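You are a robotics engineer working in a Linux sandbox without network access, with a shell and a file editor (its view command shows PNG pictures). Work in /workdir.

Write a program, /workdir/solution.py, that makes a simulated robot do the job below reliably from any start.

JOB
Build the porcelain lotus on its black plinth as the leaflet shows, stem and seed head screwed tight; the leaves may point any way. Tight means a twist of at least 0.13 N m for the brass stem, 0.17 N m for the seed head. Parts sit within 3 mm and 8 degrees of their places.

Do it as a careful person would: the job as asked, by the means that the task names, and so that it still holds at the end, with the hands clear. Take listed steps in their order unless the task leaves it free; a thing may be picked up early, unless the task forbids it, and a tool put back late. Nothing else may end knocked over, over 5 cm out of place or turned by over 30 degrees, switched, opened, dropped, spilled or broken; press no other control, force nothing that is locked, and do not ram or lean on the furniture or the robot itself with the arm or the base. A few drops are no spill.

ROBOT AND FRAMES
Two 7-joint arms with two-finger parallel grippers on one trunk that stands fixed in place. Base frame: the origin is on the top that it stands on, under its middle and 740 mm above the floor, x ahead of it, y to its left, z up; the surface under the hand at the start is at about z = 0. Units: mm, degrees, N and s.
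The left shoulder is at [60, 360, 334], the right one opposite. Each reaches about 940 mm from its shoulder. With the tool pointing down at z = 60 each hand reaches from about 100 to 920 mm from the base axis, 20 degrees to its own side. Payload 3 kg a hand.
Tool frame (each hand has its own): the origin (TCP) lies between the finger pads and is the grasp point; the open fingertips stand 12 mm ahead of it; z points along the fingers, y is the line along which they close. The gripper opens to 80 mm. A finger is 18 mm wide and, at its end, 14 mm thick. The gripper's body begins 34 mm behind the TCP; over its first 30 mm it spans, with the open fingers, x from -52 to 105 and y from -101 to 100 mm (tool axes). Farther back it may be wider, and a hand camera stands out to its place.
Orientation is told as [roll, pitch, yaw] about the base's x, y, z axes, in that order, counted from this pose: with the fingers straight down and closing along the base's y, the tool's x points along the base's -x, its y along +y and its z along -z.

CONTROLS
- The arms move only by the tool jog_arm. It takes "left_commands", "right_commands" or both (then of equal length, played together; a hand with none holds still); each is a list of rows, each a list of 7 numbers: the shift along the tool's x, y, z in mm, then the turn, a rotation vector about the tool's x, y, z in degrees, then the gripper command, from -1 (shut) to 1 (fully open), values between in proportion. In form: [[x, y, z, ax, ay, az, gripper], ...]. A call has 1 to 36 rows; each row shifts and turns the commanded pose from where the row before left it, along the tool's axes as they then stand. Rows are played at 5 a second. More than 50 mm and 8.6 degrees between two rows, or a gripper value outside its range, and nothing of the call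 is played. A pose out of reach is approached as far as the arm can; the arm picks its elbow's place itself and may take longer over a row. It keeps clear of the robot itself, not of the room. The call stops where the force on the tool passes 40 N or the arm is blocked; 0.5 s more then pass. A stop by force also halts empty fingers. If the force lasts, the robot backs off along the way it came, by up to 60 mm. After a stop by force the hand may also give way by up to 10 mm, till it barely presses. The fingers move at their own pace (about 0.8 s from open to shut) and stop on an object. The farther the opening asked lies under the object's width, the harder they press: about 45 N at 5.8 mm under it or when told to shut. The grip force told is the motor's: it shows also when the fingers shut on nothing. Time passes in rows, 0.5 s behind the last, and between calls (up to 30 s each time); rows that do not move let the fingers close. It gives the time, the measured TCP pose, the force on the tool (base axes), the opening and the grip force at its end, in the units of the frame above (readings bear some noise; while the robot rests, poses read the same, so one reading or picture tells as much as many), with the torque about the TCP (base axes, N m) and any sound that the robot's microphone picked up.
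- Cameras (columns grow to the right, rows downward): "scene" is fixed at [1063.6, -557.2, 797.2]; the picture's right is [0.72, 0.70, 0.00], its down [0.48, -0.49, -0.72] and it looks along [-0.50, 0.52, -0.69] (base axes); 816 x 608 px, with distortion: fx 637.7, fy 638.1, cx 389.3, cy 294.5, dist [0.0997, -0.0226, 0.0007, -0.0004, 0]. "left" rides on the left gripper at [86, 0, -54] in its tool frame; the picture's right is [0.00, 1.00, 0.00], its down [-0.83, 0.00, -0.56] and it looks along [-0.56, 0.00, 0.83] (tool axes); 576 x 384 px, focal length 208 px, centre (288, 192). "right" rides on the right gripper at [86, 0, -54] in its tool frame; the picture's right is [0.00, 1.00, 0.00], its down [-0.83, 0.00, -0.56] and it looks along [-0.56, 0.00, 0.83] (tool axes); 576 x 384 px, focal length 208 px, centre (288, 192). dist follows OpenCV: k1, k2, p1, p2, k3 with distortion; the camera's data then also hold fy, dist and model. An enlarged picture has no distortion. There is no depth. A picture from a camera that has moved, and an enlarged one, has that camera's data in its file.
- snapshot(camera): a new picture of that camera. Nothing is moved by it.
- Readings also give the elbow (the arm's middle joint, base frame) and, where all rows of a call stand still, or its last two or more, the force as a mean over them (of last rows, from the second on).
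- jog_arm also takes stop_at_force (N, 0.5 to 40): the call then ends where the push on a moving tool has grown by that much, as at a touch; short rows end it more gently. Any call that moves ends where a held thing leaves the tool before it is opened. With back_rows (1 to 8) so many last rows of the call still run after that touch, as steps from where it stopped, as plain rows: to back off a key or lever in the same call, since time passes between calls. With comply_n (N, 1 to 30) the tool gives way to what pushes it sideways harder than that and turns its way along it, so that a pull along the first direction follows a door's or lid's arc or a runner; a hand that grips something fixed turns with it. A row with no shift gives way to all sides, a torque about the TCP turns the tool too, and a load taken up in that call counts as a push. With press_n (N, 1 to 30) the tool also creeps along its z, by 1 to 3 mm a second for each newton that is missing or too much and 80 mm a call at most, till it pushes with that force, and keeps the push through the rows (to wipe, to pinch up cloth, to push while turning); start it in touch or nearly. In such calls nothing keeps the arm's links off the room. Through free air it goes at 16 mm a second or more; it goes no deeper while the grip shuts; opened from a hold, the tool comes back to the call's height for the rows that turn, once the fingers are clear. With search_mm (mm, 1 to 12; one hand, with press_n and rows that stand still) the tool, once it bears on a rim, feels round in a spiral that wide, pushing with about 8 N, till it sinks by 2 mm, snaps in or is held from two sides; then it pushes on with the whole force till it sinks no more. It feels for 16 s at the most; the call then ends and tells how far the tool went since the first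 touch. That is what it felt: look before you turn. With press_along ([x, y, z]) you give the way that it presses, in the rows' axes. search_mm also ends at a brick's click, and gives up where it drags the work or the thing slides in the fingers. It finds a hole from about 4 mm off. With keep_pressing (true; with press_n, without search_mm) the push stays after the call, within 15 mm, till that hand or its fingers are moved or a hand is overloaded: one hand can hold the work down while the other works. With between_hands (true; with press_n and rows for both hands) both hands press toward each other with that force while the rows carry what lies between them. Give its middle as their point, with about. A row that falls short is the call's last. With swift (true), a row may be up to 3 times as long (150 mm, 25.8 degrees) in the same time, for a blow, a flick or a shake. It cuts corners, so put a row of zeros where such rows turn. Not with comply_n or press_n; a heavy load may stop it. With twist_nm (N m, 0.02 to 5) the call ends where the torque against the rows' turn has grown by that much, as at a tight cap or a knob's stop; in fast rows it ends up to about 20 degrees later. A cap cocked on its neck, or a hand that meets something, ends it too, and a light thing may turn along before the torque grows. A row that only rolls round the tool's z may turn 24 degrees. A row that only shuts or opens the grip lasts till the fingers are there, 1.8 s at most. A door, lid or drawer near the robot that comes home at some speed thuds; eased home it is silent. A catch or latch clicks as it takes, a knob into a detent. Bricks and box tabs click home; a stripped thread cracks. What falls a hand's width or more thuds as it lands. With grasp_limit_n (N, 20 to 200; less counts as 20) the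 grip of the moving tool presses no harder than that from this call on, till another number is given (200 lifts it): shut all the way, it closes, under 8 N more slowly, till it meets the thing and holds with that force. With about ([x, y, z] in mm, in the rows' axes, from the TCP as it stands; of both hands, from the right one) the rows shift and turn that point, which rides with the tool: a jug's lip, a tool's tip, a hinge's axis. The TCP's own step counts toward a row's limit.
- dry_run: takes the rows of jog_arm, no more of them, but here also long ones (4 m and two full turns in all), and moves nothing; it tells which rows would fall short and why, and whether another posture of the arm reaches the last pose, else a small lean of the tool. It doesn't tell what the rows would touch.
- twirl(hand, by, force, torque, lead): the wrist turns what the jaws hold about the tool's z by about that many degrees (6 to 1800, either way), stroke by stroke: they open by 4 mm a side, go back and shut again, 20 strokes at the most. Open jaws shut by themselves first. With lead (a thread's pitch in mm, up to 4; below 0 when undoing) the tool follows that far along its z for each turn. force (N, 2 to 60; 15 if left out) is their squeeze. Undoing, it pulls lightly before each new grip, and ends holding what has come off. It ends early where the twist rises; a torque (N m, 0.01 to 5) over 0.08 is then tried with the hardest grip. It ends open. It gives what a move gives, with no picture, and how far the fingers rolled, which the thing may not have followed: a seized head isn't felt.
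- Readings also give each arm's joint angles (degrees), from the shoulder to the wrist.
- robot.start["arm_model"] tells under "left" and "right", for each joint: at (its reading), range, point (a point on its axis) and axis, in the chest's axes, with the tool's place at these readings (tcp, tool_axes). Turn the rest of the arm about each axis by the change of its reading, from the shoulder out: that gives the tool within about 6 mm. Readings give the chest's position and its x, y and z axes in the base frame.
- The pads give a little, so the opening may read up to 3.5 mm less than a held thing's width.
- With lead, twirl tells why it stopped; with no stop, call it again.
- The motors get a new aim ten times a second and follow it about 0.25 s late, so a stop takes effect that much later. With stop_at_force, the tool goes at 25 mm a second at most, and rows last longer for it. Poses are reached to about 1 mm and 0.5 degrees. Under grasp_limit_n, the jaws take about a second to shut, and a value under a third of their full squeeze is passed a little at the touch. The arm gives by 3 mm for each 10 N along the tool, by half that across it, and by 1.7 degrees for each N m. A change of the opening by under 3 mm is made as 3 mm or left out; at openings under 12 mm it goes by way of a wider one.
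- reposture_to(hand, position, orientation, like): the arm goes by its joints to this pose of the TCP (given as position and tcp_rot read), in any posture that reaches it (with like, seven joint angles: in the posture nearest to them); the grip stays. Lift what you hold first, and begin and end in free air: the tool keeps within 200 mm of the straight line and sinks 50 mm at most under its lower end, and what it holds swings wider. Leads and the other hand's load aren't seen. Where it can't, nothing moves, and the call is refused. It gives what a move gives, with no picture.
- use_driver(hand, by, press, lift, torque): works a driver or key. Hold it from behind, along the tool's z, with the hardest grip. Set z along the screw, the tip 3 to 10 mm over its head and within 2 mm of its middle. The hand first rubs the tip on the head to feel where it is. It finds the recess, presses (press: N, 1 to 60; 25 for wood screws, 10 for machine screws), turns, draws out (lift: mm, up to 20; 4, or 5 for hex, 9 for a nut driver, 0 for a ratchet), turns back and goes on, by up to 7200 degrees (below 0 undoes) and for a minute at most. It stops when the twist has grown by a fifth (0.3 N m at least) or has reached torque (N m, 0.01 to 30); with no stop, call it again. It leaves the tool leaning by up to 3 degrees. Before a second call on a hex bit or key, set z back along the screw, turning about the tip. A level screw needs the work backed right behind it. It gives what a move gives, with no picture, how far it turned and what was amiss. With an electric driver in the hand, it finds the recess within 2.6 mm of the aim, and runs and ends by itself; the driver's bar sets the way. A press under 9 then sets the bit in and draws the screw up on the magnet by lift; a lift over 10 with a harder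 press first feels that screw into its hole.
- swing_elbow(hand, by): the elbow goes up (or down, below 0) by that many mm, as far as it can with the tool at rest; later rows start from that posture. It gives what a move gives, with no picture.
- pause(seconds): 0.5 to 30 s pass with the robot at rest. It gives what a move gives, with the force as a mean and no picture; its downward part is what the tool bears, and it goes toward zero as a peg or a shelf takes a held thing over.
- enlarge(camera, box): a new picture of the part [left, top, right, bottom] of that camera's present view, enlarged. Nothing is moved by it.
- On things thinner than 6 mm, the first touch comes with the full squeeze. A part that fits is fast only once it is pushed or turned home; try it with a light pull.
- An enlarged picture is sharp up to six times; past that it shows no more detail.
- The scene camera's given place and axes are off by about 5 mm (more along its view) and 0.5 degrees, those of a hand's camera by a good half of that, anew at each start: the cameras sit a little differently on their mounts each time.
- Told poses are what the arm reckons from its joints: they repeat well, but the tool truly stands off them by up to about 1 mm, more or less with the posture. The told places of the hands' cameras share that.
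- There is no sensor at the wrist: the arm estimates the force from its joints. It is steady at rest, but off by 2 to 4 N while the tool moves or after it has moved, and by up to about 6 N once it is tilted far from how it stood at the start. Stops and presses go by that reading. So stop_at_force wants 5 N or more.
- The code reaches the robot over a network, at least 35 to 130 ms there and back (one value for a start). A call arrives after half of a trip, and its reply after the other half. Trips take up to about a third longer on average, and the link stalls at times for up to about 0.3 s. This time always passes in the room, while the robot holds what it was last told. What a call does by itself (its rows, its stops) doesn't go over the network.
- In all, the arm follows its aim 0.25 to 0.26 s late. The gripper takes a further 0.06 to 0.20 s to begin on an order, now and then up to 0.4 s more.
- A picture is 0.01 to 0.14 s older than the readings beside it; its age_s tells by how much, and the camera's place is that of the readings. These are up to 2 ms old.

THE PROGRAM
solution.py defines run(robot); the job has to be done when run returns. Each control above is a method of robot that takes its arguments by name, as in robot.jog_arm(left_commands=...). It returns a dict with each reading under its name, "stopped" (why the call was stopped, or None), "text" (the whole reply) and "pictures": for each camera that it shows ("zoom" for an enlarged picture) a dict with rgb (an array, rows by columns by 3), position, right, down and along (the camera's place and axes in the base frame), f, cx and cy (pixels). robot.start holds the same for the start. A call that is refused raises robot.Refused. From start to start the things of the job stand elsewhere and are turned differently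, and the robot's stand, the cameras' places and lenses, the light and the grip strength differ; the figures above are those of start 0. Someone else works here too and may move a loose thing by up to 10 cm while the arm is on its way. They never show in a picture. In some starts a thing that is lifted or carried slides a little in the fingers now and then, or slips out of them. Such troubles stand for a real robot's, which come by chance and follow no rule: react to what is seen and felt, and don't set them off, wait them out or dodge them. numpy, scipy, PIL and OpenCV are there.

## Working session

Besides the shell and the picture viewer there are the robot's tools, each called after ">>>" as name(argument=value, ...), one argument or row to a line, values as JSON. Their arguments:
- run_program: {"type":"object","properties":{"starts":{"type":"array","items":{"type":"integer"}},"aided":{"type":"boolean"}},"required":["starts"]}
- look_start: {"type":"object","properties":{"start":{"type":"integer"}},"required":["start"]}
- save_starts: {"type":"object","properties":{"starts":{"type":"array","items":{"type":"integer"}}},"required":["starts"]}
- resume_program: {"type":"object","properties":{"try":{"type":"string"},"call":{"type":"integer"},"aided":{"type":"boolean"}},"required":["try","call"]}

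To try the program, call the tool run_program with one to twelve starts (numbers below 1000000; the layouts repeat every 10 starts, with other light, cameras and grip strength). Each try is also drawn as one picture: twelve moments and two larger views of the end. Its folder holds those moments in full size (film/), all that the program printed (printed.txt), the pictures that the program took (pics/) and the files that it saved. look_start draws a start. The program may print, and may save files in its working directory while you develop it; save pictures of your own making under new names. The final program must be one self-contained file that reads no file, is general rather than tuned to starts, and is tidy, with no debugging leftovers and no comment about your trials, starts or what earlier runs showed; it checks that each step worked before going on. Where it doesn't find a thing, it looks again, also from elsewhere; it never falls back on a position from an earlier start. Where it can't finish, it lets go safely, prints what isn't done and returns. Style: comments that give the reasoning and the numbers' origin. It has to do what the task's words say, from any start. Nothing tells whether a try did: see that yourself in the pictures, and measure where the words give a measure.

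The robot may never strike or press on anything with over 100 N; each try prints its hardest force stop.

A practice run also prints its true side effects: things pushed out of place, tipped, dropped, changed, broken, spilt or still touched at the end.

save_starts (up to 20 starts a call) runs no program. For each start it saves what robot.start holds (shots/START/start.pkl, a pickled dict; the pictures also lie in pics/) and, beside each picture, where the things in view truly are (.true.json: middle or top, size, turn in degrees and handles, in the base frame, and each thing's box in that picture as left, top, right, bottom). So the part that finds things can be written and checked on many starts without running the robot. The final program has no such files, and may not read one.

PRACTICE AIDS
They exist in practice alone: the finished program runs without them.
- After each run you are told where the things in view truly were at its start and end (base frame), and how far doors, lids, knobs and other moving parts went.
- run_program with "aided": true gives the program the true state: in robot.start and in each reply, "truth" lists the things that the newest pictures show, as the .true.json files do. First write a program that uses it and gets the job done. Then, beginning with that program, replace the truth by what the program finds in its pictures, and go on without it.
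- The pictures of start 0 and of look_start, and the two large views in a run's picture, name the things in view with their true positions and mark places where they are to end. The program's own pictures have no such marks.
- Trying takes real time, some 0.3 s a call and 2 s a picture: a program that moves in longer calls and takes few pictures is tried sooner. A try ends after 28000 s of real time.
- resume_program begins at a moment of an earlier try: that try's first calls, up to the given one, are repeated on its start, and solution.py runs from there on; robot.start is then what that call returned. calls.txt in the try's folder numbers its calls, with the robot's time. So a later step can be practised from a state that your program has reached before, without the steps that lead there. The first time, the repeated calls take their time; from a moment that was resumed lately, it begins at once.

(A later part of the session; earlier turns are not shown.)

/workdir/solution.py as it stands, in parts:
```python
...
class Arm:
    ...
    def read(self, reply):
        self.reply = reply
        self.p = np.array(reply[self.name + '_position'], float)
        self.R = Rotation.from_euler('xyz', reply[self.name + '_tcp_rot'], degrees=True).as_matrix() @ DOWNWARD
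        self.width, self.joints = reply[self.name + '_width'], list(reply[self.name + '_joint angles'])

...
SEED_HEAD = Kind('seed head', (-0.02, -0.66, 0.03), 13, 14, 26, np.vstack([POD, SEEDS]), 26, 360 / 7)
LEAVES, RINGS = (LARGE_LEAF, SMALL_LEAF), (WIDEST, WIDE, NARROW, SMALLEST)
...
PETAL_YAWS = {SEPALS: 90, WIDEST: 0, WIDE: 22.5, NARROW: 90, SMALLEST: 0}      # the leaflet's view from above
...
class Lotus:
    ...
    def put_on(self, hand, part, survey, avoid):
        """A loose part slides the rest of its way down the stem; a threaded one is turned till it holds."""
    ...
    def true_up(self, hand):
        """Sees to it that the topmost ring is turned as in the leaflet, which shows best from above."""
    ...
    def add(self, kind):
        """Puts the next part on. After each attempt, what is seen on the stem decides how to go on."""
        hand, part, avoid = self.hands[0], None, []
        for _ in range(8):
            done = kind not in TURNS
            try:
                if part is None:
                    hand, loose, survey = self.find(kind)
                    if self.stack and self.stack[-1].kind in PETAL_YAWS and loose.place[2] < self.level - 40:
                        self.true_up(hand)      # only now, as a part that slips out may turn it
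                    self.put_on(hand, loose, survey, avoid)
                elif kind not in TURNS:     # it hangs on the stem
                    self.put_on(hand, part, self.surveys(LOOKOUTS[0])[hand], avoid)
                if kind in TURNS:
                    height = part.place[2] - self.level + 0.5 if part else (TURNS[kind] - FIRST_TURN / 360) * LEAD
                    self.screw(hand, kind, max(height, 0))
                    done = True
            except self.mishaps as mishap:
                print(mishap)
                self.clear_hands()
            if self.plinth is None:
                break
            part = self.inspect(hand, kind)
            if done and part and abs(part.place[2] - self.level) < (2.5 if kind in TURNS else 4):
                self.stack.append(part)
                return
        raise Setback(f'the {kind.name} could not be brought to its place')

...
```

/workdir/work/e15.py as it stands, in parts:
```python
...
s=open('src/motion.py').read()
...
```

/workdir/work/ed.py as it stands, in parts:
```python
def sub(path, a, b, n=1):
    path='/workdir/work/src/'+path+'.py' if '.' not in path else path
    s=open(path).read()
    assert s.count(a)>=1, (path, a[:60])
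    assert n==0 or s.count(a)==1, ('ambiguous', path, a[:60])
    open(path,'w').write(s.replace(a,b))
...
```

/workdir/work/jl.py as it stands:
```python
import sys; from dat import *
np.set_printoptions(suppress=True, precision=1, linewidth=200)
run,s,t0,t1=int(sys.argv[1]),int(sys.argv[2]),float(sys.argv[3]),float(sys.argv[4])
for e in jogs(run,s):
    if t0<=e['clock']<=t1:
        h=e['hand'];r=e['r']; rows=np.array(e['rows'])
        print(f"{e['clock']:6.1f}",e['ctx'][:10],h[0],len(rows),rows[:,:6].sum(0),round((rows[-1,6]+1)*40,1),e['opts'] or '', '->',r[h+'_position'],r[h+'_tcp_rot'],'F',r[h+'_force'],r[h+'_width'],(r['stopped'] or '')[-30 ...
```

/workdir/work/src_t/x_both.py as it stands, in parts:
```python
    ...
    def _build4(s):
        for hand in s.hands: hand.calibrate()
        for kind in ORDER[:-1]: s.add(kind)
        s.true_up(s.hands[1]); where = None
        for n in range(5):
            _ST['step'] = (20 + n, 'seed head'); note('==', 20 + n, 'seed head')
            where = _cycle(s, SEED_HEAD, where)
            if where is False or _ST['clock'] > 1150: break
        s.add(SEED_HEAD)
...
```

```bash
cd /workdir/work; cat > e20.py <<'E'
from ed import *
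sub('job','''                    if self.stack and self.stack[-1].kind in PETAL_YAWS and loose.place[2] < self.level - 40:
                        self.true_up(hand)      # only now, as a part that slips out may turn it
                    self.put_on(hand, loose, survey, avoid)
''','''                    if kind in RINGS and loose.place[2] < self.level - 40:
                        self.true_up(hand)      # only now, as a ring that slips out may turn the one below
                    self.put_on(hand, loose, survey, avoid)
                    if kind is SEED_HEAD:
                        self.true_up(hand)
''')
sub('x_shuf','''        s.true_up(s.hands[1]); where = None
        for n in range(5):''','''        where = None
        for n in range(1):''')
E
python e20.py; cat src/x_shuf.py src/x_lay.py > src/x_both.py; ./build.sh x_both.py; python -c "import ast;ast.parse(open('/workdir/solution.py').read())"; sed -n 1,45p src/x_shuf.py
```

```text
1764 ../../solution.py

# ---- shuffle test: parts are put down anywhere and have to be found and picked again
import os as _os, random as _random
_START = int(_os.getcwd().rsplit('start', 1)[-1]) if 'start' in _os.getcwd() else -1
if 2000 <= _START < 3000 or 4000 <= _START < 5000:
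    _ST['cap'] = 1500 + 500 * (_START >= 4000)
    _rng, _SEEN, _ONLY = _random.Random(_START), {}, [None]
    _wrap(Hand, 'survey', lambda r, h: _SEEN.__setitem__(h.name, _ST['truth']))
    _spots = Survey.spots
    def _spots2(s, kind):
        found = _spots(s, kind)
        return [f for f in found if np.hypot(*(f[1][0] - _ONLY[0])[:2]) < 30] if kind is BEAD and _ONLY[0] is not None else found
    Survey.spots = _spots2
    def _things(): return [t for T in _SEEN.values() for t in T]
    def _target(s, hand, kind):
        boards = [t for t in _things() if 'board' in t['name'] and t['centre'][1] * hand.side > 0]
        for _ in range(400):
            c = np.array([_rng.uniform(215, 380 if _rng.random() < 0.5 else 690), s.plinth.place[1] + hand.side * _rng.uniform(120, 470), 0])
            if boards and _rng.random() < 0.55:
                b = boards[0]; half = np.array(b['size']) / 2; q = np.array([_rng.uniform(-1, 1), _rng.uniform(-1, 1), 0]) * half; k = _rng.randrange(2)
                q[k] = _rng.choice([-1, 1]) * (half[k] + _rng.uniform(-6, 18)); c = (b['centre'] + turn(UP, b['yaw']) @ q) * [1, 1, 0]
            if c[0] > (640 if kind.size < 15 else 700 - kind.size * 0.5) or (c[0] < 300 + kind.size and abs(c[1] - s.plinth.place[1]) < 160 + kind.size): continue
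            if np.hypot(*(c - s.plinth.place)[:2]) < 90 + kind.size: continue
            yaw = _rng.uniform(-180, 180); hub_ = c - (kind.reach - kind.size) * heading(yaw) * (kind in LEAVES)
            ok = True
            for t in _things():
                if any(w in t['name'] for w in ('board', 'leaflet', 'plinth', 'brass')) or np.hypot(*(t['centre'] - hand.source[0])[:2]) < (55 if kind in LEAVES else 20) and _NAMES[kind.name] in t['name']: continue
                r = max(t['size'][:2]) / 2
                if np.hypot(*(t['centre'] - c)[:2]) < r + kind.size + 18 or np.hypot(*(t['centre'] - hub_)[:2]) < r + 40: ok = False
            if not ok or np.hypot(*(c - [395, s.plinth.place[1] - 220, 0])[:2]) < kind.reach + 12: continue
            if hand.pitch_needed > 55 or hand.pitch_needed < -25:
                R = turn(UP, yaw) @ hand.source[1]; p = hub_ + (hand.source[0][2] % 10 + 22) * UP
            else:
                R = hand.upright(yaw if kind in LEAVES else _rng.uniform(-40, 40) if abs(hand.pitch_needed) > 10 else yaw)
                if kind in (BEAD, SEED_HEAD) and _rng.random() < 0.6 + (_START >= 4000): R = turn(heading(_rng.uniform(0, 360)), 9) @ R @ turn([0, 1, 0], -45 if hand.pitch_needed > 20 else 45); hub_ = hub_ + _rng.uniform(6, 25) * UP
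                p = hub_ + 11 * UP - R @ hand.held.place
            y = hand.split(R)[0]; bearing = np.degrees(np.arctan2(p[1] - 360 * hand.side, p[0] - 60))
            if abs(y - bearing + 45 * hand.side) > 135: continue
            if (p + hand_points(20) @ R.T)[:, 0].min() < 300 and abs(p[1] - s.plinth.place[1]) < 290: continue
            sp = np.linalg.norm(hand.wrists(np.array([p, p + 100 * UP, aloft(p - 40 * R[:, 2])]), R) - hand.shoulder, axis=1)
            if sp.max() > 680 or sp.min() < 205 or np.linalg.norm(hand.wrists(p, R) - s.plinth.at(190)) < 150: continue
            if hand.reaches((aloft(p), R), (p, R)): return p, R, c
    def _cycle(s, kind, where):
        avoid, log = [], []
        _ONLY[0] = where if kind is BEAD else None
```

>>> run_program(
  starts=[130,131,132,133,134,135,136,139,4025,4026,4027,4028],
  aided=true,
)

```text
start 130: the program ran to its end; ended at 823 s after 644 calls; force stops 2, the hardest at 40 N; side effects: none; picture: runs/031_start130/film.png
truly, at the start (base frame, mm): lotus plinth middle [470.0, -10.0, 21.0], turned 90.0 degrees; stem bead middle [699.0, -288.0, 9.0], turned -77.0 degrees; large lotus leaf middle [611.0, -337.0, 17.0], turned -93.0 degrees; stem bead middle [488.0, -414.0, 19.0], turned -119.0 degrees; small lotus leaf middle [516.0, -329.0, 17.0], turned -87.0 degrees; stem bead middle [495.0, -228.0, 19.0], turned 89.0 degrees; sepal ring middle [395.0, -415.0, 16.0], turned -170.0 degrees; widest petal ring middle [371.0, 353.0, 32.0], turned -42.0 degrees; wide petal ring middle [620.0, 231.0, 30.0], turned 99.0 degrees; narrow petal ring middle [590.0, 387.0, 26.0], turned 85.0 degrees; smallest petal ring middle [500.0, 213.0, 22.0], turned 89.0 degrees; brass stem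 middle [400.0, -236.0, 101.0], turned 179.0 degrees; seed head middle [405.0, 214.0, 23.0], turned 179.0 degrees; petal board middle [521.0, 288.0, 5.0], turned 89.0 degrees; stem board middle [498.0, -308.0, 10.0], turned 89.0 degrees
truly, at the end (base frame, mm): lotus plinth middle [470.0, -10.0, 21.0], turned 89.0 degrees; stem bead middle [469.0, -10.0, 119.0], turned -48.0 degrees; large lotus leaf middle [517.0, -11.0, 71.0], turned -2.0 degrees; stem bead middle [471.0, -10.0, 55.0], turned -83.0 degrees; small lotus leaf middle [506.0, -10.0, 103.0], turned 0.0 degrees; stem bead middle [470.0, -10.0, 87.0], turned 91.0 degrees; sepal ring middle [466.0, -9.0, 134.0], turned 158.0 degrees; widest petal ring middle [470.0, -10.0, 162.0], turned -47.0 degrees; wide petal ring middle [470.0, -10.0, 175.0], turned 111.0 degrees; narrow petal ring middle [470.0, -8.0, 186.0], turned 88.0 degrees; smallest petal ring middle [469.0, -9.0, 197.0], turned 59.0 degrees; brass stem middle [470.0, -10.0, 121.0], turned -159.0 degrees; seed head middle [470.0, -10.0, 213.0], turned -159.0 degrees; petal board middle [521.0, 288.0, 5.0], turned 89.0 degrees; stem board middle [498.0, -308.0, 10.0], turned 89.0 degrees
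the left hand did not get through: stopped in row 1 (right hand): the force on the tool passed its limit at 40 N (the readings are from after the stop); the commanded pose is now the measured one

start 131: the program ran to its end; ended at 809 s after 618 calls; force stops 0; side effects: none; picture: runs/031_start131/film.png
truly, at the start (base frame, mm): lotus plinth middle [470.0, -10.0, 21.0], turned 90.0 degrees; stem bead middle [620.0, -220.0, 19.0], turned 90.0 degrees; large lotus leaf middle [608.0, -327.0, 17.0], turned -92.0 degrees; stem bead middle [432.0, -355.0, 19.0], turned 125.0 degrees; small lotus leaf middle [512.0, -321.0, 17.0], turned -86.0 degrees; stem bead middle [490.0, -220.0, 19.0], turned 90.0 degrees; sepal ring middle [382.0, -416.0, 16.0], turned 93.0 degrees; widest petal ring middle [397.0, 389.0, 32.0], turned 162.0 degrees; wide petal ring middle [611.0, 231.0, 30.0], turned 96.0 degrees; narrow petal ring middle [593.0, 393.0, 26.0], turned -163.0 degrees; smallest petal ring middle [490.0, 219.0, 22.0], turned 86.0 degrees; brass stem middle [395.0, -230.0, 101.0], turned 180.0 degrees; seed head middle [395.0, 226.0, 23.0], turned 176.0 degrees; stem board middle [495.0, -300.0, 10.0], turned 90.0 degrees; petal board middle [515.0, 293.0, 5.0], turned 86.0 degrees
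truly, at the end (base frame, mm): lotus plinth middle [469.0, -10.0, 21.0], turned 89.0 degrees; stem bead middle [470.0, -10.0, 87.0], turned 85.0 degrees; large lotus leaf middle [516.0, -14.0, 71.0], turned -5.0 degrees; stem bead middle [470.0, -10.0, 55.0], turned -177.0 degrees; small lotus leaf middle [505.0, -12.0, 103.0], turned -3.0 degrees; stem bead middle [469.0, -11.0, 119.0], turned 87.0 degrees; sepal ring middle [469.0, -7.0, 134.0], turned 90.0 degrees; widest petal ring middle [469.0, -11.0, 162.0], turned 135.0 degrees; wide petal ring middle [469.0, -11.0, 175.0], turned 113.0 degrees; narrow petal ring middle [467.0, -11.0, 186.0], turned -167.0 degrees; smallest petal ring middle [469.0, -10.0, 197.0], turned 59.0 degrees; brass stem middle [469.0, -10.0, 121.0], turned -158.0 degrees; seed head middle [469.0, -10.0, 213.0], turned -161.0 degrees; petal board middle [515.0, 293.0, 5.0], turned 86.0 degrees; stem board middle [495.0, -300.0, 10.0], turned 90.0 degrees

start 132: the program ran to its end; ended at 782 s after 613 calls; force stops 0; side effects: none; picture: runs/031_start132/film.png
truly, at the start (base frame, mm): lotus plinth middle [470.0, 40.0, 21.0], turned 90.0 degrees; stem bead middle [620.0, -170.0, 19.0], turned 90.0 degrees; large lotus leaf middle [609.0, -276.0, 17.0], turned -92.0 degrees; stem bead middle [555.0, -170.0, 19.0], turned 90.0 degrees; small lotus leaf middle [513.0, -270.0, 17.0], turned -86.0 degrees; stem bead middle [490.0, -170.0, 19.0], turned 90.0 degrees; sepal ring middle [413.0, -347.0, 16.0], turned -122.0 degrees; widest petal ring middle [400.0, 386.0, 32.0], turned 79.0 degrees; wide petal ring middle [601.0, 289.0, 30.0], turned 99.0 degrees; narrow petal ring middle [631.0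, 412.0, 26.0], turned -168.0 degrees; smallest petal ring middle [481.0, 271.0, 22.0], turned 89.0 degrees; brass stem middle [395.0, -180.0, 101.0], turned 180.0 degrees; seed head middle [386.0, 273.0, 23.0], turned 179.0 degrees; stem board middle [495.0, -250.0, 10.0], turned 90.0 degrees; petal board middle [502.0, 346.0, 5.0], turned 89.0 degrees; lotus leaflet middle [190.0, 40.0, 133.0], turned 90.0 degrees
truly, at the end (base frame, mm): lotus plinth middle [469.0, 40.0, 21.0], turned 89.0 degrees; stem bead middle [468.0, 40.0, 119.0], turned 87.0 degrees; large lotus leaf middle [516.0, 36.0, 71.0], turned -4.0 degrees; stem bead middle [470.0, 40.0, 55.0], turned 95.0 degrees; small lotus leaf middle [505.0, 38.0, 103.0], turned -3.0 degrees; stem bead middle [470.0, 40.0, 87.0], turned 84.0 degrees; sepal ring middle [466.0, 38.0, 134.0], turned -128.0 degrees; widest petal ring middle [469.0, 40.0, 162.0], turned 88.0 degrees; wide petal ring middle [469.0, 40.0, 175.0], turned 111.0 degrees; narrow petal ring middle [467.0, 40.0, 186.0], turned -169.0 degrees; smallest petal ring middle [469.0, 41.0, 197.0], turned 59.0 degrees; brass stem middle [469.0, 40.0, 121.0], turned -158.0 degrees; seed head middle [469.0, 40.0, 213.0], turned -159.0 degrees; petal board middle [502.0, 346.0, 5.0], turned 89.0 degrees; stem board middle [495.0, -250.0, 10.0], turned 90.0 degrees

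start 133: the program ran to its end; ended at 848 s after 682 calls; force stops 0; side effects: none; picture: runs/031_start133/film.png
truly, at the start (base frame, mm): lotus plinth middle [470.0, -10.0, 21.0], turned 90.0 degrees; stem bead middle [620.0, -220.0, 19.0], turned 90.0 degrees; large lotus leaf middle [609.0, -326.0, 17.0], turned -92.0 degrees; stem bead middle [587.0, -439.0, 9.0], turned 1.0 degrees; small lotus leaf middle [513.0, -320.0, 17.0], turned -86.0 degrees; stem bead middle [490.0, -220.0, 19.0], turned 90.0 degrees; sepal ring middle [408.0, -397.0, 16.0], turned -92.0 degrees; widest petal ring middle [380.0, 388.0, 32.0], turned -177.0 degrees; wide petal ring middle [595.0, 225.0, 30.0], turned 100.0 degrees; narrow petal ring middle [568.0, 432.0, 17.0], turned 72.0 degrees; smallest petal ring middle [475.0, 205.0, 22.0], turned 90.0 degrees; brass stem middle [395.0, -230.0, 101.0], turned 180.0 degrees; seed head middle [544.0, 342.0, 23.0], turned 116.0 degrees; petal board middle [495.0, 280.0, 5.0], turned 90.0 degrees; stem board middle [495.0, -300.0, 10.0], turned 90.0 degrees
truly, at the end (base frame, mm): lotus plinth middle [469.0, -10.0, 21.0], turned 90.0 degrees; stem bead middle [470.0, -10.0, 87.0], turned 82.0 degrees; large lotus leaf middle [517.0, -13.0, 71.0], turned -4.0 degrees; stem bead middle [468.0, -10.0, 119.0], turned 140.0 degrees; small lotus leaf middle [504.0, -12.0, 103.0], turned -3.0 degrees; stem bead middle [470.0, -10.0, 55.0], turned 87.0 degrees; sepal ring middle [467.0, -12.0, 134.0], turned -126.0 degrees; widest petal ring middle [469.0, -10.0, 162.0], turned 180.0 degrees; wide petal ring middle [469.0, -10.0, 175.0], turned 112.0 degrees; narrow petal ring middle [471.0, -8.0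, 186.0], turned 39.0 degrees; smallest petal ring middle [469.0, -10.0, 197.0], turned 59.0 degrees; brass stem middle [469.0, -10.0, 121.0], turned -157.0 degrees; seed head middle [469.0, -10.0, 213.0], turned 138.0 degrees; stem board middle [495.0, -300.0, 10.0], turned 90.0 degrees; petal board middle [495.0, 279.0, 5.0], turned 90.0 degrees
the bead is no longer where it was

start 134: the program ran to its end; ended at 787 s after 611 calls; force stops 0; side effects: none; picture: runs/031_start134/film.png
truly, at the start (base frame, mm): lotus plinth middle [470.0, -10.0, 21.0], turned 90.0 degrees; stem bead middle [620.0, -220.0, 19.0], turned 90.0 degrees; large lotus leaf middle [609.0, -326.0, 17.0], turned -92.0 degrees; stem bead middle [555.0, -220.0, 19.0], turned 90.0 degrees; small lotus leaf middle [513.0, -320.0, 17.0], turned -86.0 degrees; stem bead middle [490.0, -220.0, 19.0], turned 90.0 degrees; sepal ring middle [425.0, -383.0, 16.0], turned -69.0 degrees; widest petal ring middle [400.0, 373.0, 32.0], turned -63.0 degrees; wide petal ring middle [615.0, 249.0, 30.0], turned 103.0 degrees; narrow petal ring middle [544.0, 456.0, 16.0], turned 98.0 degrees; smallest petal ring middle [496.0, 223.0, 22.0], turned 93.0 degrees; brass stem middle [395.0, -230.0, 101.0], turned 180.0 degrees; seed head middle [402.0, 219.0, 23.0], turned -177.0 degrees; petal board middle [513.0, 299.0, 5.0], turned 93.0 degrees; stem board middle [495.0, -300.0, 10.0], turned 90.0 degrees; lotus leaflet middle [174.0, 17.0, 133.0], turned 90.0 degrees
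truly, at the end (base frame, mm): lotus plinth middle [469.0, -10.0, 21.0], turned 89.0 degrees; stem bead middle [468.0, -10.0, 119.0], turned 89.0 degrees; large lotus leaf middle [516.0, -13.0, 71.0], turned -4.0 degrees; stem bead middle [470.0, -10.0, 87.0], turned 87.0 degrees; small lotus leaf middle [505.0, -12.0, 103.0], turned -1.0 degrees; stem bead middle [470.0, -10.0, 55.0], turned 90.0 degrees; sepal ring middle [470.0, -12.0, 134.0], turned -57.0 degrees; widest petal ring middle [469.0, -10.0, 162.0], turned -46.0 degrees; wide petal ring middle [469.0, -10.0, 175.0], turned 113.0 degrees; narrow petal ring middle [469.0, -8.0, 186.0], turned 91.0 degrees; smallest petal ring middle [469.0, -10.0, 197.0], turned 120.0 degrees; brass stem middle [469.0, -10.0, 121.0], turned -157.0 degrees; seed head middle [469.0, -10.0, 213.0], turned -155.0 degrees; petal board middle [513.0, 299.0, 5.0], turned 93.0 degrees; stem board middle [495.0, -300.0, 10.0], turned 90.0 degrees

start 135: the program ran to its end; ended at 884 s after 692 calls; force stops 0; side effects: none; picture: runs/031_start135/film.png
truly, at the start (base frame, mm): lotus plinth middle [470.0, -10.0, 21.0], turned 90.0 degrees; stem bead middle [620.0, -411.0, 19.0], turned -144.0 degrees; large lotus leaf middle [608.0, -327.0, 17.0], turned -92.0 degrees; stem bead middle [555.0, -220.0, 19.0], turned 90.0 degrees; small lotus leaf middle [512.0, -321.0, 17.0], turned -86.0 degrees; stem bead middle [490.0, -220.0, 19.0], turned 90.0 degrees; sepal ring middle [422.0, -416.0, 16.0], turned -57.0 degrees; widest petal ring middle [393.0, 345.0, 32.0], turned -157.0 degrees; wide petal ring middle [615.0, 238.0, 30.0], turned 101.0 degrees; narrow petal ring middle [598.0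, 389.0, 26.0], turned 158.0 degrees; smallest petal ring middle [495.0, 216.0, 22.0], turned 91.0 degrees; brass stem middle [395.0, -230.0, 101.0], turned 180.0 degrees; seed head middle [400.0, 215.0, 23.0], turned -179.0 degrees; petal board middle [514.0, 292.0, 5.0], turned 91.0 degrees; stem board middle [495.0, -300.0, 10.0], turned 90.0 degrees; lotus leaflet middle [190.0, -10.0, 133.0], turned 90.0 degrees
truly, at the end (base frame, mm): lotus plinth middle [467.0, -11.0, 21.0], turned 88.0 degrees; stem bead middle [467.0, -11.0, 87.0], turned -152.0 degrees; large lotus leaf middle [514.0, -14.0, 71.0], turned -3.0 degrees; stem bead middle [467.0, -11.0, 119.0], turned 86.0 degrees; small lotus leaf middle [503.0, -15.0, 103.0], turned -7.0 degrees; stem bead middle [468.0, -11.0, 55.0], turned 95.0 degrees; sepal ring middle [468.0, -14.0, 134.0], turned -58.0 degrees; widest petal ring middle [467.0, -11.0, 162.0], turned -139.0 degrees; wide petal ring middle [467.0, -11.0, 174.0], turned 109.0 degrees; narrow petal ring middle [465.0, -10.0, 186.0], turned 138.0 degrees; smallest petal ring middle [467.0, -11.0, 197.0], turned 117.0 degrees; brass stem middle [467.0, -11.0, 121.0], turned -159.0 degrees; seed head middle [467.0, -11.0, 213.0], turned -155.0 degrees; petal board middle [514.0, 292.0, 5.0], turned 91.0 degrees; stem board middle [495.0, -300.0, 10.0], turned 90.0 degrees

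start 136: the program ran to its end; ended at 799 s after 611 calls; force stops 0; side effects: none; picture: runs/031_start136/film.png
truly, at the start (base frame, mm): lotus plinth middle [470.0, 40.0, 21.0], turned 90.0 degrees; stem bead middle [620.0, -170.0, 19.0], turned 90.0 degrees; large lotus leaf middle [609.0, -276.0, 17.0], turned -92.0 degrees; stem bead middle [555.0, -170.0, 19.0], turned 90.0 degrees; small lotus leaf middle [513.0, -270.0, 17.0], turned -86.0 degrees; stem bead middle [490.0, -170.0, 19.0], turned 90.0 degrees; sepal ring middle [401.0, -350.0, 16.0], turned -57.0 degrees; widest petal ring middle [351.0, 420.0, 29.0], turned -151.0 degrees; wide petal ring middle [624.0, 299.0, 30.0], turned 101.0 degrees; narrow petal ring middle [617.0, 430.0, 26.0], turned 79.0 degrees; smallest petal ring middle [504.0, 277.0, 22.0], turned 91.0 degrees; brass stem middle [395.0, -180.0, 101.0], turned 180.0 degrees; seed head middle [409.0, 276.0, 23.0], turned -179.0 degrees; petal board middle [523.0, 353.0, 5.0], turned 91.0 degrees; stem board middle [495.0, -250.0, 10.0], turned 90.0 degrees; lotus leaflet middle [172.0, 56.0, 133.0], turned 89.0 degrees
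truly, at the end (base frame, mm): lotus plinth middle [469.0, 40.0, 21.0], turned 89.0 degrees; stem bead middle [468.0, 40.0, 119.0], turned 88.0 degrees; large lotus leaf middle [516.0, 36.0, 71.0], turned -5.0 degrees; stem bead middle [469.0, 40.0, 87.0], turned 89.0 degrees; small lotus leaf middle [504.0, 39.0, 103.0], turned -4.0 degrees; stem bead middle [470.0, 40.0, 55.0], turned 95.0 degrees; sepal ring middle [470.0, 38.0, 134.0], turned -56.0 degrees; widest petal ring middle [469.0, 40.0, 162.0], turned -137.0 degrees; wide petal ring middle [469.0, 40.0, 175.0], turned 111.0 degrees; narrow petal ring middle [469.0, 43.0, 186.0], turned 88.0 degrees; smallest petal ring middle [468.0, 41.0, 197.0], turned 61.0 degrees; brass stem middle [469.0, 40.0, 121.0], turned -158.0 degrees; seed head middle [469.0, 40.0, 213.0], turned -157.0 degrees; petal board middle [523.0, 353.0, 5.0], turned 91.0 degrees; stem board middle [495.0, -250.0, 10.0], turned 90.0 degrees

start 139: the program ran to its end; ended at 1210 s after 855 calls; force stops 0; side effects: none; picture: runs/031_start139/film.png
truly, at the start (base frame, mm): lotus plinth middle [470.0, -10.0, 21.0], turned 90.0 degrees; stem bead middle [699.0, -323.0, 9.0], turned -72.0 degrees; large lotus leaf middle [608.0, -327.0, 17.0], turned -92.0 degrees; stem bead middle [555.0, -220.0, 19.0], turned 90.0 degrees; small lotus leaf middle [512.0, -321.0, 17.0], turned -86.0 degrees; stem bead middle [521.0, -402.0, 19.0], turned -126.0 degrees; sepal ring middle [409.0, -404.0, 16.0], turned -56.0 degrees; widest petal ring middle [374.0, 336.0, 32.0], turned -167.0 degrees; wide petal ring middle [595.0, 225.0, 30.0], turned 100.0 degrees; narrow petal ring middle [607.0, 361.0,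 26.0], turned 111.0 degrees; smallest petal ring middle [475.0, 205.0, 22.0], turned 90.0 degrees; brass stem middle [395.0, -230.0, 101.0], turned 180.0 degrees; seed head middle [380.0, 205.0, 23.0], turned 180.0 degrees; stem board middle [495.0, -300.0, 10.0], turned 90.0 degrees; petal board middle [495.0, 280.0, 5.0], turned 90.0 degrees
truly, at the end (base frame, mm): lotus plinth middle [470.0, -10.0, 21.0], turned 90.0 degrees; stem bead middle [470.0, -10.0, 119.0], turned -44.0 degrees; large lotus leaf middle [517.0, -12.0, 68.0], turned -2.0 degrees; stem bead middle [470.0, -10.0, 88.0], turned 87.0 degrees; small lotus leaf middle [506.0, -11.0, 101.0], turned 0.0 degrees; stem bead middle [471.0, -11.0, 55.0], turned -104.0 degrees; sepal ring middle [472.0, -13.0, 134.0], turned -52.0 degrees; widest petal ring middle [471.0, -10.0, 162.0], turned -177.0 degrees; wide petal ring middle [471.0, -10.0, 175.0], turned 116.0 degrees; narrow petal ring middle [570.0, 271.0, 25.0], turned -167.0 degrees; smallest petal ring middle [475.0, 205.0, 22.0], turned 90.0 degrees; brass stem middle [470.0, -10.0, 121.0], turned -157.0 degrees; seed head middle [380.0, 205.0, 23.0], turned 180.0 degrees; stem board middle [495.0, -300.0, 10.0], turned 90.0 degrees; petal board middle [495.0, 280.0, 5.0], turned 90.0 degrees
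the narrow ring slipped out
the narrow ring slipped out
the narrow ring is no longer where it was
no narrow ring is to be seen
the narrow ring is no longer where it was
the narrow ring is no longer where it was
no narrow ring is to be seen
the narrow ring is no longer where it was
Stopped: the narrow ring could not be brought to its place
Not done: narrow ring, smallest ring, seed head

start 4025: the program ran to its end; ended at 932 s after 704 calls; force stops 0; side effects: none; picture: runs/031_start4025/film.png
truly, at the start (base frame, mm): lotus plinth middle [470.0, -10.0, 21.0], turned 90.0 degrees; stem bead middle [620.0, -411.0, 19.0], turned -144.0 degrees; large lotus leaf middle [608.0, -327.0, 17.0], turned -92.0 degrees; stem bead middle [555.0, -220.0, 19.0], turned 90.0 degrees; small lotus leaf middle [512.0, -321.0, 17.0], turned -86.0 degrees; stem bead middle [490.0, -220.0, 19.0], turned 90.0 degrees; sepal ring middle [422.0, -416.0, 16.0], turned -57.0 degrees; widest petal ring middle [393.0, 345.0, 32.0], turned -157.0 degrees; wide petal ring middle [615.0, 238.0, 30.0], turned 101.0 degrees; narrow petal ring middle [598.0, 389.0, 26.0], turned 158.0 degrees; smallest petal ring middle [495.0, 216.0, 22.0], turned 91.0 degrees; brass stem middle [395.0, -230.0, 101.0], turned 180.0 degrees; seed head middle [400.0, 215.0, 23.0], turned -179.0 degrees; stem board middle [495.0, -300.0, 10.0], turned 90.0 degrees; petal board middle [514.0, 292.0, 5.0], turned 91.0 degrees; lotus leaflet middle [190.0, -10.0, 133.0], turned 90.0 degrees
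truly, at the end (base frame, mm): lotus plinth middle [469.0, -12.0, 21.0], turned 86.0 degrees; large lotus leaf middle [516.0, -18.0, 71.0], turned -8.0 degrees; stem bead middle [470.0, -11.0, 87.0], turned 84.0 degrees; small lotus leaf middle [505.0, -16.0, 103.0], turned -9.0 degrees; stem bead middle [470.0, -12.0, 55.0], turned 91.0 degrees; sepal ring middle [470.0, -14.0, 134.0], turned -60.0 degrees; widest petal ring middle [469.0, -12.0, 162.0], turned 176.0 degrees; wide petal ring middle [469.0, -11.0, 175.0], turned 108.0 degrees; narrow petal ring middle [467.0, -10.0, 186.0], turned 137.0 degrees; smallest petal ring middle [469.0, -11.0, 197.0], turned 56.0 degrees; brass stem middle [469.0, -12.0, 121.0], turned -162.0 degrees; seed head middle [469.0, -12.0, 213.0], turned -145.0 degrees; petal board middle [514.0, 292.0, 5.0], turned 91.0 degrees; stem board middle [495.0, -300.0, 10.0], turned 90.0 degrees
the small leaf is no longer where it was
the seed head lay awkwardly

start 4026: the program ran to its end; ended at 925 s after 704 calls; force stops 2, the hardest at 45 N; side effects: none; picture: runs/031_start4026/film.png
truly, at the start (base frame, mm): lotus plinth middle [470.0, 40.0, 21.0], turned 90.0 degrees; stem bead middle [620.0, -170.0, 19.0], turned 90.0 degrees; large lotus leaf middle [609.0, -276.0, 17.0], turned -92.0 degrees; stem bead middle [555.0, -170.0, 19.0], turned 90.0 degrees; small lotus leaf middle [513.0, -270.0, 17.0], turned -86.0 degrees; stem bead middle [490.0, -170.0, 19.0], turned 90.0 degrees; sepal ring middle [401.0, -350.0, 16.0], turned -57.0 degrees; widest petal ring middle [351.0, 420.0, 29.0], turned -151.0 degrees; wide petal ring middle [624.0, 299.0, 30.0], turned 101.0 degrees;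 narrow petal ring middle [617.0, 430.0, 26.0], turned 79.0 degrees; smallest petal ring middle [504.0, 277.0, 22.0], turned 91.0 degrees; brass stem middle [395.0, -180.0, 101.0], turned 180.0 degrees; seed head middle [409.0, 276.0, 23.0], turned -179.0 degrees; stem board middle [495.0, -250.0, 10.0], turned 90.0 degrees; petal board middle [523.0, 353.0, 5.0], turned 91.0 degrees; lotus leaflet middle [172.0, 56.0, 133.0], turned 89.0 degrees
truly, at the end (base frame, mm): lotus plinth middle [470.0, 40.0, 21.0], turned 90.0 degrees; stem bead middle [469.0, 40.0, 119.0], turned 87.0 degrees; large lotus leaf middle [517.0, 36.0, 71.0], turned -4.0 degrees; stem bead middle [470.0, 40.0, 87.0], turned 85.0 degrees; small lotus leaf middle [505.0, 38.0, 103.0], turned -3.0 degrees; stem bead middle [470.0, 40.0, 55.0], turned 89.0 degrees; sepal ring middle [470.0, 38.0, 134.0], turned -55.0 degrees; widest petal ring middle [469.0, 40.0, 162.0], turned -137.0 degrees; wide petal ring middle [469.0, 40.0, 175.0], turned 112.0 degrees; narrow petal ring middle [469.0, 42.0, 186.0], turned 90.0 degrees; smallest petal ring middle [469.0, 40.0, 197.0], turned 62.0 degrees; brass stem middle [470.0, 40.0, 121.0], turned -157.0 degrees; seed head middle [470.0, 40.0, 213.0], turned 125.0 degrees; petal board middle [523.0, 353.0, 5.0], turned 91.0 degrees; stem board middle [495.0, -250.0, 10.0], turned 90.0 degrees
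something is in the way to the large leaf
the right hand did not get through: stopped in row 1 (right hand): the force on the tool passed its limit at 45 N (the readings are from after the stop); the commanded pose is now the measured one
the seed head lay awkwardly

start 4027: the program ran to its end; ended at 418 s after 314 calls; force stops 6, the hardest at 45 N; side effects: none; picture: runs/031_start4027/film.png
truly, at the start (base frame, mm): lotus plinth middle [470.0, -10.0, 21.0], turned 90.0 degrees; stem bead middle [403.0, -445.0, 9.0], turned -5.0 degrees; large lotus leaf middle [609.0, -326.0, 17.0], turned -92.0 degrees; stem bead middle [471.0, -406.0, 19.0], turned -91.0 degrees; small lotus leaf middle [513.0, -320.0, 17.0], turned -86.0 degrees; stem bead middle [490.0, -220.0, 19.0], turned 90.0 degrees; sepal ring middle [405.0, -342.0, 16.0], turned 90.0 degrees; widest petal ring middle [417.0, 433.0, 24.0], turned 164.0 degrees; wide petal ring middle [595.0, 225.0, 30.0], turned 100.0 degrees; narrow petal ring middle [595.0, 366.0, 26.0], turned -59.0 degrees; smallest petal ring middle [419.0, 299.0, 22.0], turned 99.0 degrees; brass stem middle [395.0, -230.0, 101.0], turned 180.0 degrees; seed head middle [346.0, 299.0, 23.0], turned 57.0 degrees; petal board middle [495.0, 280.0, 5.0], turned 90.0 degrees; stem board middle [495.0, -300.0, 10.0], turned 90.0 degrees
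truly, at the end (base frame, mm): lotus plinth middle [469.0, -10.0, 21.0], turned 90.0 degrees; stem bead middle [403.0, -445.0, 9.0], turned -5.0 degrees; large lotus leaf middle [516.0, -13.0, 68.0], turned -3.0 degrees; stem bead middle [470.0, -10.0, 55.0], turned -99.0 degrees; small lotus leaf middle [513.0, -320.0, 17.0], turned -86.0 degrees; stem bead middle [490.0, -220.0, 19.0], turned 90.0 degrees; sepal ring middle [405.0, -342.0, 16.0], turned 90.0 degrees; widest petal ring middle [417.0, 433.0, 24.0], turned 164.0 degrees; wide petal ring middle [595.0, 225.0, 30.0], turned 100.0 degrees; narrow petal ring middle [595.0, 366.0, 26.0], turned -59.0 degrees; smallest petal ring middle [419.0, 299.0, 22.0], turned 99.0 degrees; brass stem middle [469.0, -10.0, 121.0], turned -157.0 degrees; seed head middle [346.0, 299.0, 23.0], turned 57.0 degrees; petal board middle [495.0, 280.0, 5.0], turned 90.0 degrees; stem board middle [495.0, -300.0, 10.0], turned 90.0 degrees
something is in the way to the bead
the right hand did not get through: stopped in row 1 (right hand): the force on the tool passed its limit at 44 N (the readings are from after the stop); the commanded pose is now the measured one
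the large leaf is no longer where it was
the right hand did not get through: stopped in row 1 (right hand): the force on the tool passed its limit at 44 N (the readings are from after the stop); the commanded pose is now the measured one
the right hand did not get through: stopped in row 1 (right hand): the force on the tool passed its limit at 41 N (the readings are from after the stop); the commanded pose is now the measured one
the right hand did not get through: stopped in row 1 (right hand): the force on the tool passed its limit at 43 N (the readings are from after the stop); the commanded pose is now the measured one
the right hand did not get through: stopped in row 1 (right hand): the force on the tool passed its limit at 45 N (the readings are from after the stop); the commanded pose is now the measured one
the right hand did not get through: stopped in row 1 (right hand): the force on the tool passed its limit at 44 N (the readings are from after the stop); the commanded pose is now the measured one
Stopped: the large leaf could not be brought to its place
Not done: large leaf, bead, small leaf, bead, sepal ring, widest ring, wide ring, narrow ring, smallest ring, seed head

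start 4028: the program ran to its end; ended at 1475 s after 1009 calls; force stops 0; side effects: lo ring0 broken; picture: runs/031_start4028/film.png
truly, at the start (base frame, mm): lotus plinth middle [470.0, -10.0, 21.0], turned 90.0 degrees; stem bead middle [672.0, -370.0, 9.0], turned -10.0 degrees; large lotus leaf middle [608.0, -327.0, 17.0], turned -92.0 degrees; stem bead middle [555.0, -220.0, 19.0], turned 90.0 degrees; small lotus leaf middle [512.0, -321.0, 17.0], turned -86.0 degrees; stem bead middle [423.0, -434.0, 9.0], turned 176.0 degrees; sepal ring middle [405.0, -342.0, 16.0], turned 90.0 degrees; widest petal ring middle [424.0, 381.0, 32.0], turned 98.0 degrees; wide petal ring middle [610.0, 236.0, 30.0], turned 102.0 degrees; narrow petal ring middle [659.0, 382.0, 26.0], turned -119.0 degrees; smallest petal ring middle [560.0, 367.0, 22.0], turned -171.0 degrees; brass stem middle [395.0, -230.0, 101.0], turned 180.0 degrees; seed head middle [215.0, 303.0, 13.0], turned -70.0 degrees; petal board middle [509.0, 288.0, 5.0], turned 92.0 degrees; stem board middle [495.0, -300.0, 10.0], turned 90.0 degrees
truly, at the end (base frame, mm): lotus plinth middle [470.0, -11.0, 21.0], turned 90.0 degrees; stem bead middle [470.0, -11.0, 88.0], turned 145.0 degrees; large lotus leaf middle [516.0, -12.0, 68.0], turned -3.0 degrees; stem bead middle [470.0, -11.0, 120.0], turned 98.0 degrees; small lotus leaf middle [505.0, -9.0, 101.0], turned 2.0 degrees; stem bead middle [470.0, -10.0, 55.0], turned 96.0 degrees; sepal ring middle [469.0, -8.0, 135.0], turned 119.0 degrees; widest petal ring middle [-11645.0, -9861.0, -60752.0], turned -127.0 degrees; wide petal ring middle [610.0, 236.0, 30.0], turned 102.0 degrees; narrow petal ring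 middle [659.0, 382.0, 26.0], turned -119.0 degrees; smallest petal ring middle [560.0, 367.0, 22.0], turned -171.0 degrees; brass stem middle [470.0, -11.0, 121.0], turned -157.0 degrees; petal board middle [509.0, 288.0, 5.0], turned 92.0 degrees; stem board middle [495.0, -300.0, 10.0], turned 90.0 degrees
something is in the way to the bead
the large leaf slipped out
the widest ring slipped out
no widest ring is to be seen
no widest ring is to be seen
no widest ring is to be seen
no widest ring is to be seen
no widest ring is to be seen
no widest ring is to be seen
no widest ring is to be seen
Stopped: the widest ring could not be brought to its place
Not done: widest ring, wide ring, narrow ring, smallest ring, seed head
```

```bash
cd /workdir/work; for k in 130 4026 4027 4028 139; do echo "== $k"; grep -n "SETBACK\|passed its limit\|sound" ../runs/031_start$k/log.txt | cut -c1-260 | head -14; done
```

```text
== 130
272:[ 664.3] SETBACK in screw the left hand did not get through: stopped in row 1 (right hand): the force on the tool passed its limit at 40 N (the readings are from after the stop); the commanded pose is now the measured one
== 4026
87:[ 273.3] SETBACK in pick_up something is in the way to the large leaf
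96:[ 292.6] SETBACK in pick_up the right hand did not get through: stopped in row 1 (right hand): the force on the tool passed its limit at 45 N (the readings are from after the stop); the commanded pose is now the measured one
284:[ 723.9] SETBACK in pick_up the seed head lay awkwardly
== 4027
54:[ 186.7] SETBACK in pick_up something is in the way to the bead
105:[ 297.4] SETBACK in pick_up the right hand did not get through: stopped in row 1 (right hand): the force on the tool passed its limit at 44 N (the readings are from after the stop); the commanded pose is now the measured one
113:[ 316.1] SETBACK in line_up the large leaf is no longer where it was
122:[ 334.0] SETBACK in pick_up the right hand did not get through: stopped in row 1 (right hand): the force on the tool passed its limit at 44 N (the readings are from after the stop); the commanded pose is now the measured one
131:[ 353.4] SETBACK in pick_up the right hand did not get through: stopped in row 1 (right hand): the force on the tool passed its limit at 41 N (the readings are from after the stop); the commanded pose is now the measured one
140:[ 370.9] SETBACK in pick_up the right hand did not get through: stopped in row 1 (right hand): the force on the tool passed its limit at 43 N (the readings are from after the stop); the commanded pose is now the measured one
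149:[ 390.2] SETBACK in pick_up the right hand did not get through: stopped in row 1 (right hand): the force on the tool passed its limit at 45 N (the readings are from after the stop); the commanded pose is now the measured one
158:[ 408.8] SETBACK in pick_up the right hand did not get through: stopped in row 1 (right hand): the force on the tool passed its limit at 44 N (the readings are from after the stop); the commanded pose is now the measured one
== 4028
58:[ 206.4] SETBACK in pick_up something is in the way to the bead
97:[ 300.4] SETBACK in pick_up the large leaf slipped out
214:[ 573.2] SETBACK in approach the widest ring slipped out
239:[ 691.3] SETBACK in find no widest ring is to be seen
265:[ 821.7] SETBACK in find no widest ring is to be seen
290:[ 944.2] SETBACK in find no widest ring is to be seen
316:[1071.2] SETBACK in find no widest ring is to be seen
342:[1203.0] SETBACK in find no widest ring is to be seen
367:[1326.8] SETBACK in find no widest ring is to be seen
394:[1461.4] SETBACK in find no widest ring is to be seen
== 139
211:[ 572.5] SETBACK in pick_up the narrow ring slipped out
231:[ 618.3] SETBACK in pick_up the narrow ring slipped out
254:[ 707.8] SETBACK in line_up the narrow ring is no longer where it was
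278:[ 826.0] SETBACK in find no narrow ring is to be seen
300:[ 896.0] SETBACK in line_up the narrow ring is no longer where it was
321:[ 969.5] SETBACK in line_up the narrow ring is no longer where it was
345:[1082.1] SETBACK in find no narrow ring is to be seen
371:[1194.1] SETBACK in line_up the narrow ring is no longer where it was
```

```bash
cd /workdir/work; sed -n 44,125p ../runs/031_start4027/log.txt | grep -v "fit_plinth\|ALL" | cut -c1-230; python jl.py 31 4027 172 190
```

```text
[ 167.0]   #19 inspect 0.73 stem [468.76  -8.87  31.02] ax [ 0.   0.  57.3] yaw 0.0 TRUE [470.0, -10.0, 121.0] yaw -158.0 tilt 0
[ 167.0] == 1 bead elbows [[140.0, -348.1, 650.0], [163.9, 356.0, 643.8]]
[ 174.5]   #24 recognise bead at [ 404.   -440.44   20.  ] 0.46 bead [ 410.45 -445.07    9.  ] ax [-57.19   3.43  -0.  ] yaw 176.7 TRUE [403.0, -445.0, 9.0] yaw -5.0 tilt 90
[ 174.5]   grasp right [ 401.46 -444.54   16.5 ] -93 [ 0. 45. -0.] out [0. 0. 0.]
[ 182.0]   #25 line_up 0.49 bead [ 410.53 -442.41   -1.  ] ax [-57.23   2.76  -0.  ] yaw 177.4 TRUE [403.0, -445.0, 9.0] yaw -5.0 tilt 90
[ 185.5]    jog pick_up right stopped in row 1 (right hand): the force on the tool changed [] [] [401.9, -450.0, 15.1] [1.2, -0.6, 1.2] 31.9
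[ 186.7] SETBACK in pick_up something is in the way to the bead
[ 196.2]   #26 inspect 0.22 bead [467.97  -9.11  40.87] ax [ 0.   0.  57.3] yaw 0.0 TRUE [490.0, -220.0, 19.0] yaw 90.0 tilt 0
[ 200.7]   #27 inspect 0.22 bead [466.84 -11.3   41.24] ax [ 0.   0.  57.3] yaw 0.0 TRUE [490.0, -220.0, 19.0] yaw 90.0 tilt 0
[ 208.8]   #32 recognise bead at [ 468.   -406.74   20.  ] 0.67 bead [ 469.81 -404.8    10.  ] ax [ 0.   0.  57.3] yaw -0.0 TRUE [471.0, -406.0, 19.0] yaw -91.0 tilt 0
[ 208.8]   grasp right [ 469.81 -404.8    27.5 ] -40 [-0. 40. -0.] out [0. 0. 0.]
[ 214.9]   #33 line_up 0.68 bead [ 470.92 -406.12   10.  ] ax [ 0.   0.  57.3] yaw -0.0 TRUE [471.0, -406.0, 19.0] yaw -91.0 tilt 0
[ 225.0]     picked bead [-12.39   0.12  13.62] ax [ 36.91  -0.38 -43.83] yaw 38.9 w 17.1 24.1
[ 228.1]   #34 post [469.63 -10.05   0.  ] plinth [467.25  -7.09   0.  ]
[ 228.1]   #35 look_in_hand 0.67 bead [519.07 -39.6  224.42] ax [-0.39 -0.54 57.3 ] yaw 7.8 TRUE [518.0, -39.0, 234.0] yaw -84.0 tilt 1
[ 228.1]     held bead [-12.76   0.12  13.01] ax [ 37.03  -0.38 -43.73] yaw 38.9 w 17.1
[ 230.1]   #36 look_in_hand 0.68 bead [469.7   -9.81 222.99] ax [ 0.31 -0.16 57.31] yaw 7.7 TRUE [469.0, -9.0, 232.0] yaw -84.0 tilt 0
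[ 230.1]     held bead [-12.86   0.12  13.15] ax [ 36.68  -0.38 -44.04] yaw 38.9 w 17.1
[ 238.2]   threaded base [470.39 -10.18 101.47] lowest 101.8 tcp [469.   -9.4 119.8] -32 [-0.17 39.4  -0.  ] [0.5, -0.5, 0.7]
[ 243.7]   #37 inspect 0.53 bead [469.08  -8.98  45.88] ax [ 0.   0.  57.3] yaw 0.0 TRUE [470.0, -10.0, 55.0] yaw -99.0 tilt 0
[ 243.7] == 2 large leaf elbows [[142.0, -348.9, 649.8], [165.0, 355.8, 643.0]]
[ 252.7]   #42 recognise large leaf at [ 606.   -343.64   20.  ] 0.77 large leaf [ 608.91 -278.99   10.  ] ax [ 0.  -0.  57.3] yaw -92.2 TRUE [609.0, -326.0, 17.0] yaw -92.0 tilt 0
[ 252.7]   grasp right [ 608.91 -278.99   27.5 ] -82 [-0. 40.  0.] out [0. 0. 0.]
[ 259.8]   #43 line_up 0.64 large leaf [ 609.72 -280.08   10.  ] ax [ 0.  -0.  57.3] yaw -92.2 TRUE [609.0, -326.0, 17.0] yaw -92.0 tilt 0
[ 267.6]     picked large leaf [-10.79  -0.05  13.4 ] ax [ 36.83   0.15 -43.89] yaw -9.9 w 17.1 24.4
[ 270.8]   #44 post [469.53 -10.3    0.  ] plinth [467.39  -7.02   0.  ]
[ 270.8]   #45 look_in_hand 0.71 leaf's hub [526.21   4.23 222.91] ax [-0.44  0.14 57.3 ] yaw 0.1 TRUE [572.0, 5.0, 230.0] yaw 0.0 tilt 0
[ 270.8]     held large leaf [-11.31  -0.05  12.57] ax [ 37.01   0.15 -43.75] yaw -9.9 w 17.1
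[ 272.8]   #46 look_in_hand 0.73 leaf's hub [469.88 -10.05 222.53] ax [ 0.34  0.26 57.31] yaw 0.0 TRUE [516.0, -10.0, 229.0] yaw 0.0 tilt 0
[ 272.8]     held large leaf [-11.28  -0.05  12.61] ax [ 36.63   0.16 -44.08] yaw -9.9 w 17.1
[ 280.6]   threaded base [470.34 -10.61 103.89] lowest 103.2 tcp [469.7 -10.7 120.8] 10 [ 0.08 39.6   0.  ] [3.2, 1.3, 2.1]
[ 286.6]   #47 inspect 0.50 large leaf [468.41  -8.73  59.74] ax [ 0.   0.  57.3] yaw -3.8 TRUE [516.0, -12.0, 68.0] yaw -3.0 tilt 5
[ 289.2]   grasp right [468.41  -8.73  77.24] -34 [ 0. 40. -0.] out [0. 0. 0.]
[ 295.2]   #50 line_up 0.48 large leaf [469.76  -9.75  59.74] ax [ 0.   0.  57.3] yaw -3.2 TRUE [516.0, -12.0, 68.0] yaw -3.0 tilt 5
[ 297.4]    jog pick_up right stopped in row 1 (right hand): the force on the tool passed  [] [] [493.0, -23.0, 112.9] [1.2, -0.1, 1.5] 32.1
[ 297.4] SETBACK in pick_up the right hand did not get through: stopped in row 1 (right hand): the force on the tool passed its limit at 44 N (the readings are from after the stop); the commanded pose is now the measured one
[ 306.6]   #51 inspect 0.51 large leaf [468.4   -8.69  59.56] ax [ 0.   0.  57.3] yaw -3.5 TRUE [516.0, -13.0, 68.0] yaw -3.0 tilt 5
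[ 309.3]   grasp right [468.4   -8.69  77.06] -4 [ 0. 40. -0.] out [0. 0. 0.]
[ 316.1]   #54 line_up 0.31 large leaf [468.57  -9.    59.56] ax [ 0.   0.  57.3] yaw -4.4 TRUE [516.0, -13.0, 68.0] yaw -3.0 tilt 5
[ 316.1] SETBACK in line_up the large leaf is no longer where it was
[ 323.7]   #55 inspect 0.50 large leaf [468.27  -9.09  59.26] ax [ 0.   0.  57.3] yaw -3.2 TRUE [516.0, -13.0, 68.0] yaw -3.0 tilt 5
[ 326.4]   grasp right [468.27  -9.09  76.76] -33 [ 0. 40.  0.] out [0. 0. 0.]
[ 331.8]   #58 line_up 0.50 large leaf [469.7   -9.9   59.26] ax [ 0.   0.  57.3] yaw -3.3 TRUE [516.0, -13.0, 68.0] yaw -3.0 tilt 5
[ 334.0]    jog pick_up right stopped in row 1 (right hand): the force on the tool passed  [] [] [494.9, -24.7, 112.7] [0.5, -0.1, 0.4] 31.7
[ 334.0] SETBACK in pick_up the right hand did not get through: stopped in row 1 (right hand): the force on the tool passed its limit at 44 N (the readings are from after the stop); the commanded pose is now the measured one
 172.7 find r 5 [ 91.3 -40.  161.2   0.2  -2.3   0.2] 80.0  -> [415.9, -370.2, 269.6] [-0.3, 20.1, 0.0] F [0.9, 0.3, 0.8] 79.6 
 174.5 find r 4 [  -0.6 -140.5    0.1   -0.3   -0.2   -0. ] 80.0  -> [416.4, -511.4, 268.8] [0.2, 19.7, 0.0] F [0.4, 0.4, -0.1] 79.6 
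 178.9 line_up r 13 [ 14.7   5.   26.  -49.5  25.1  78.4] 32.0  -> [399.4, -486.1, 255.0] [0.1, 45.0, -93.8] F [-0.7, -0.3, 1.3] 31.9 
 182.0 line_up r 9 [-139.2   -0.6  138.1    0.4    0.    -0.3] 32.0  -> [397.6, -488.2, 59.8] [-0.1, 45.1, -93.1] F [0.9, -0.3, 0.7] 31.9 
 183.6 pick_up r 1 [-4.8  2.1 35.1  0.  -0.1 -0.2] 32.0  -> [400.5, -466.5, 30.9] [-0.1, 45.0, -93.1] F [-0.5, -0.3, 0.5] 31.9 
 185.5 pick_up r 1 [ 0.1 -0.2 31.6  0.1 -0.  -0.2] 32.0 {'stop_at_force': 10} -> [401.9, -450.0, 15.1] [0.0, 44.8, -92.9] F [1.2, -0.6, 1.2] 31.9 , as far along as the tool got
 186.7 pick_up r 3 [ -0.5  -0.7 -48.3   0.1   0.2  -0.1] 32.0  -> [399.5, -484.1, 48.7] [-0.1, 44.8, -93.0] F [-1.0, -0.2, -0.3] 31.9 
 187.7 let_go r 1 [0. 0. 0. 0. 0. 0.] 39.9  -> [399.6, -484.3, 48.7] [-0.1, 44.8, -92.5] F [-0.7, -0.3, -0.2] 39.9 
 188.6 let_go r 2 [ -0.   0. -40.   0.   0.  -0.] 39.9  -> [397.4, -512.5, 76.7] [-0.1, 44.8, -92.5] F [0.6, 0.2, 1.0] 39.9 
```

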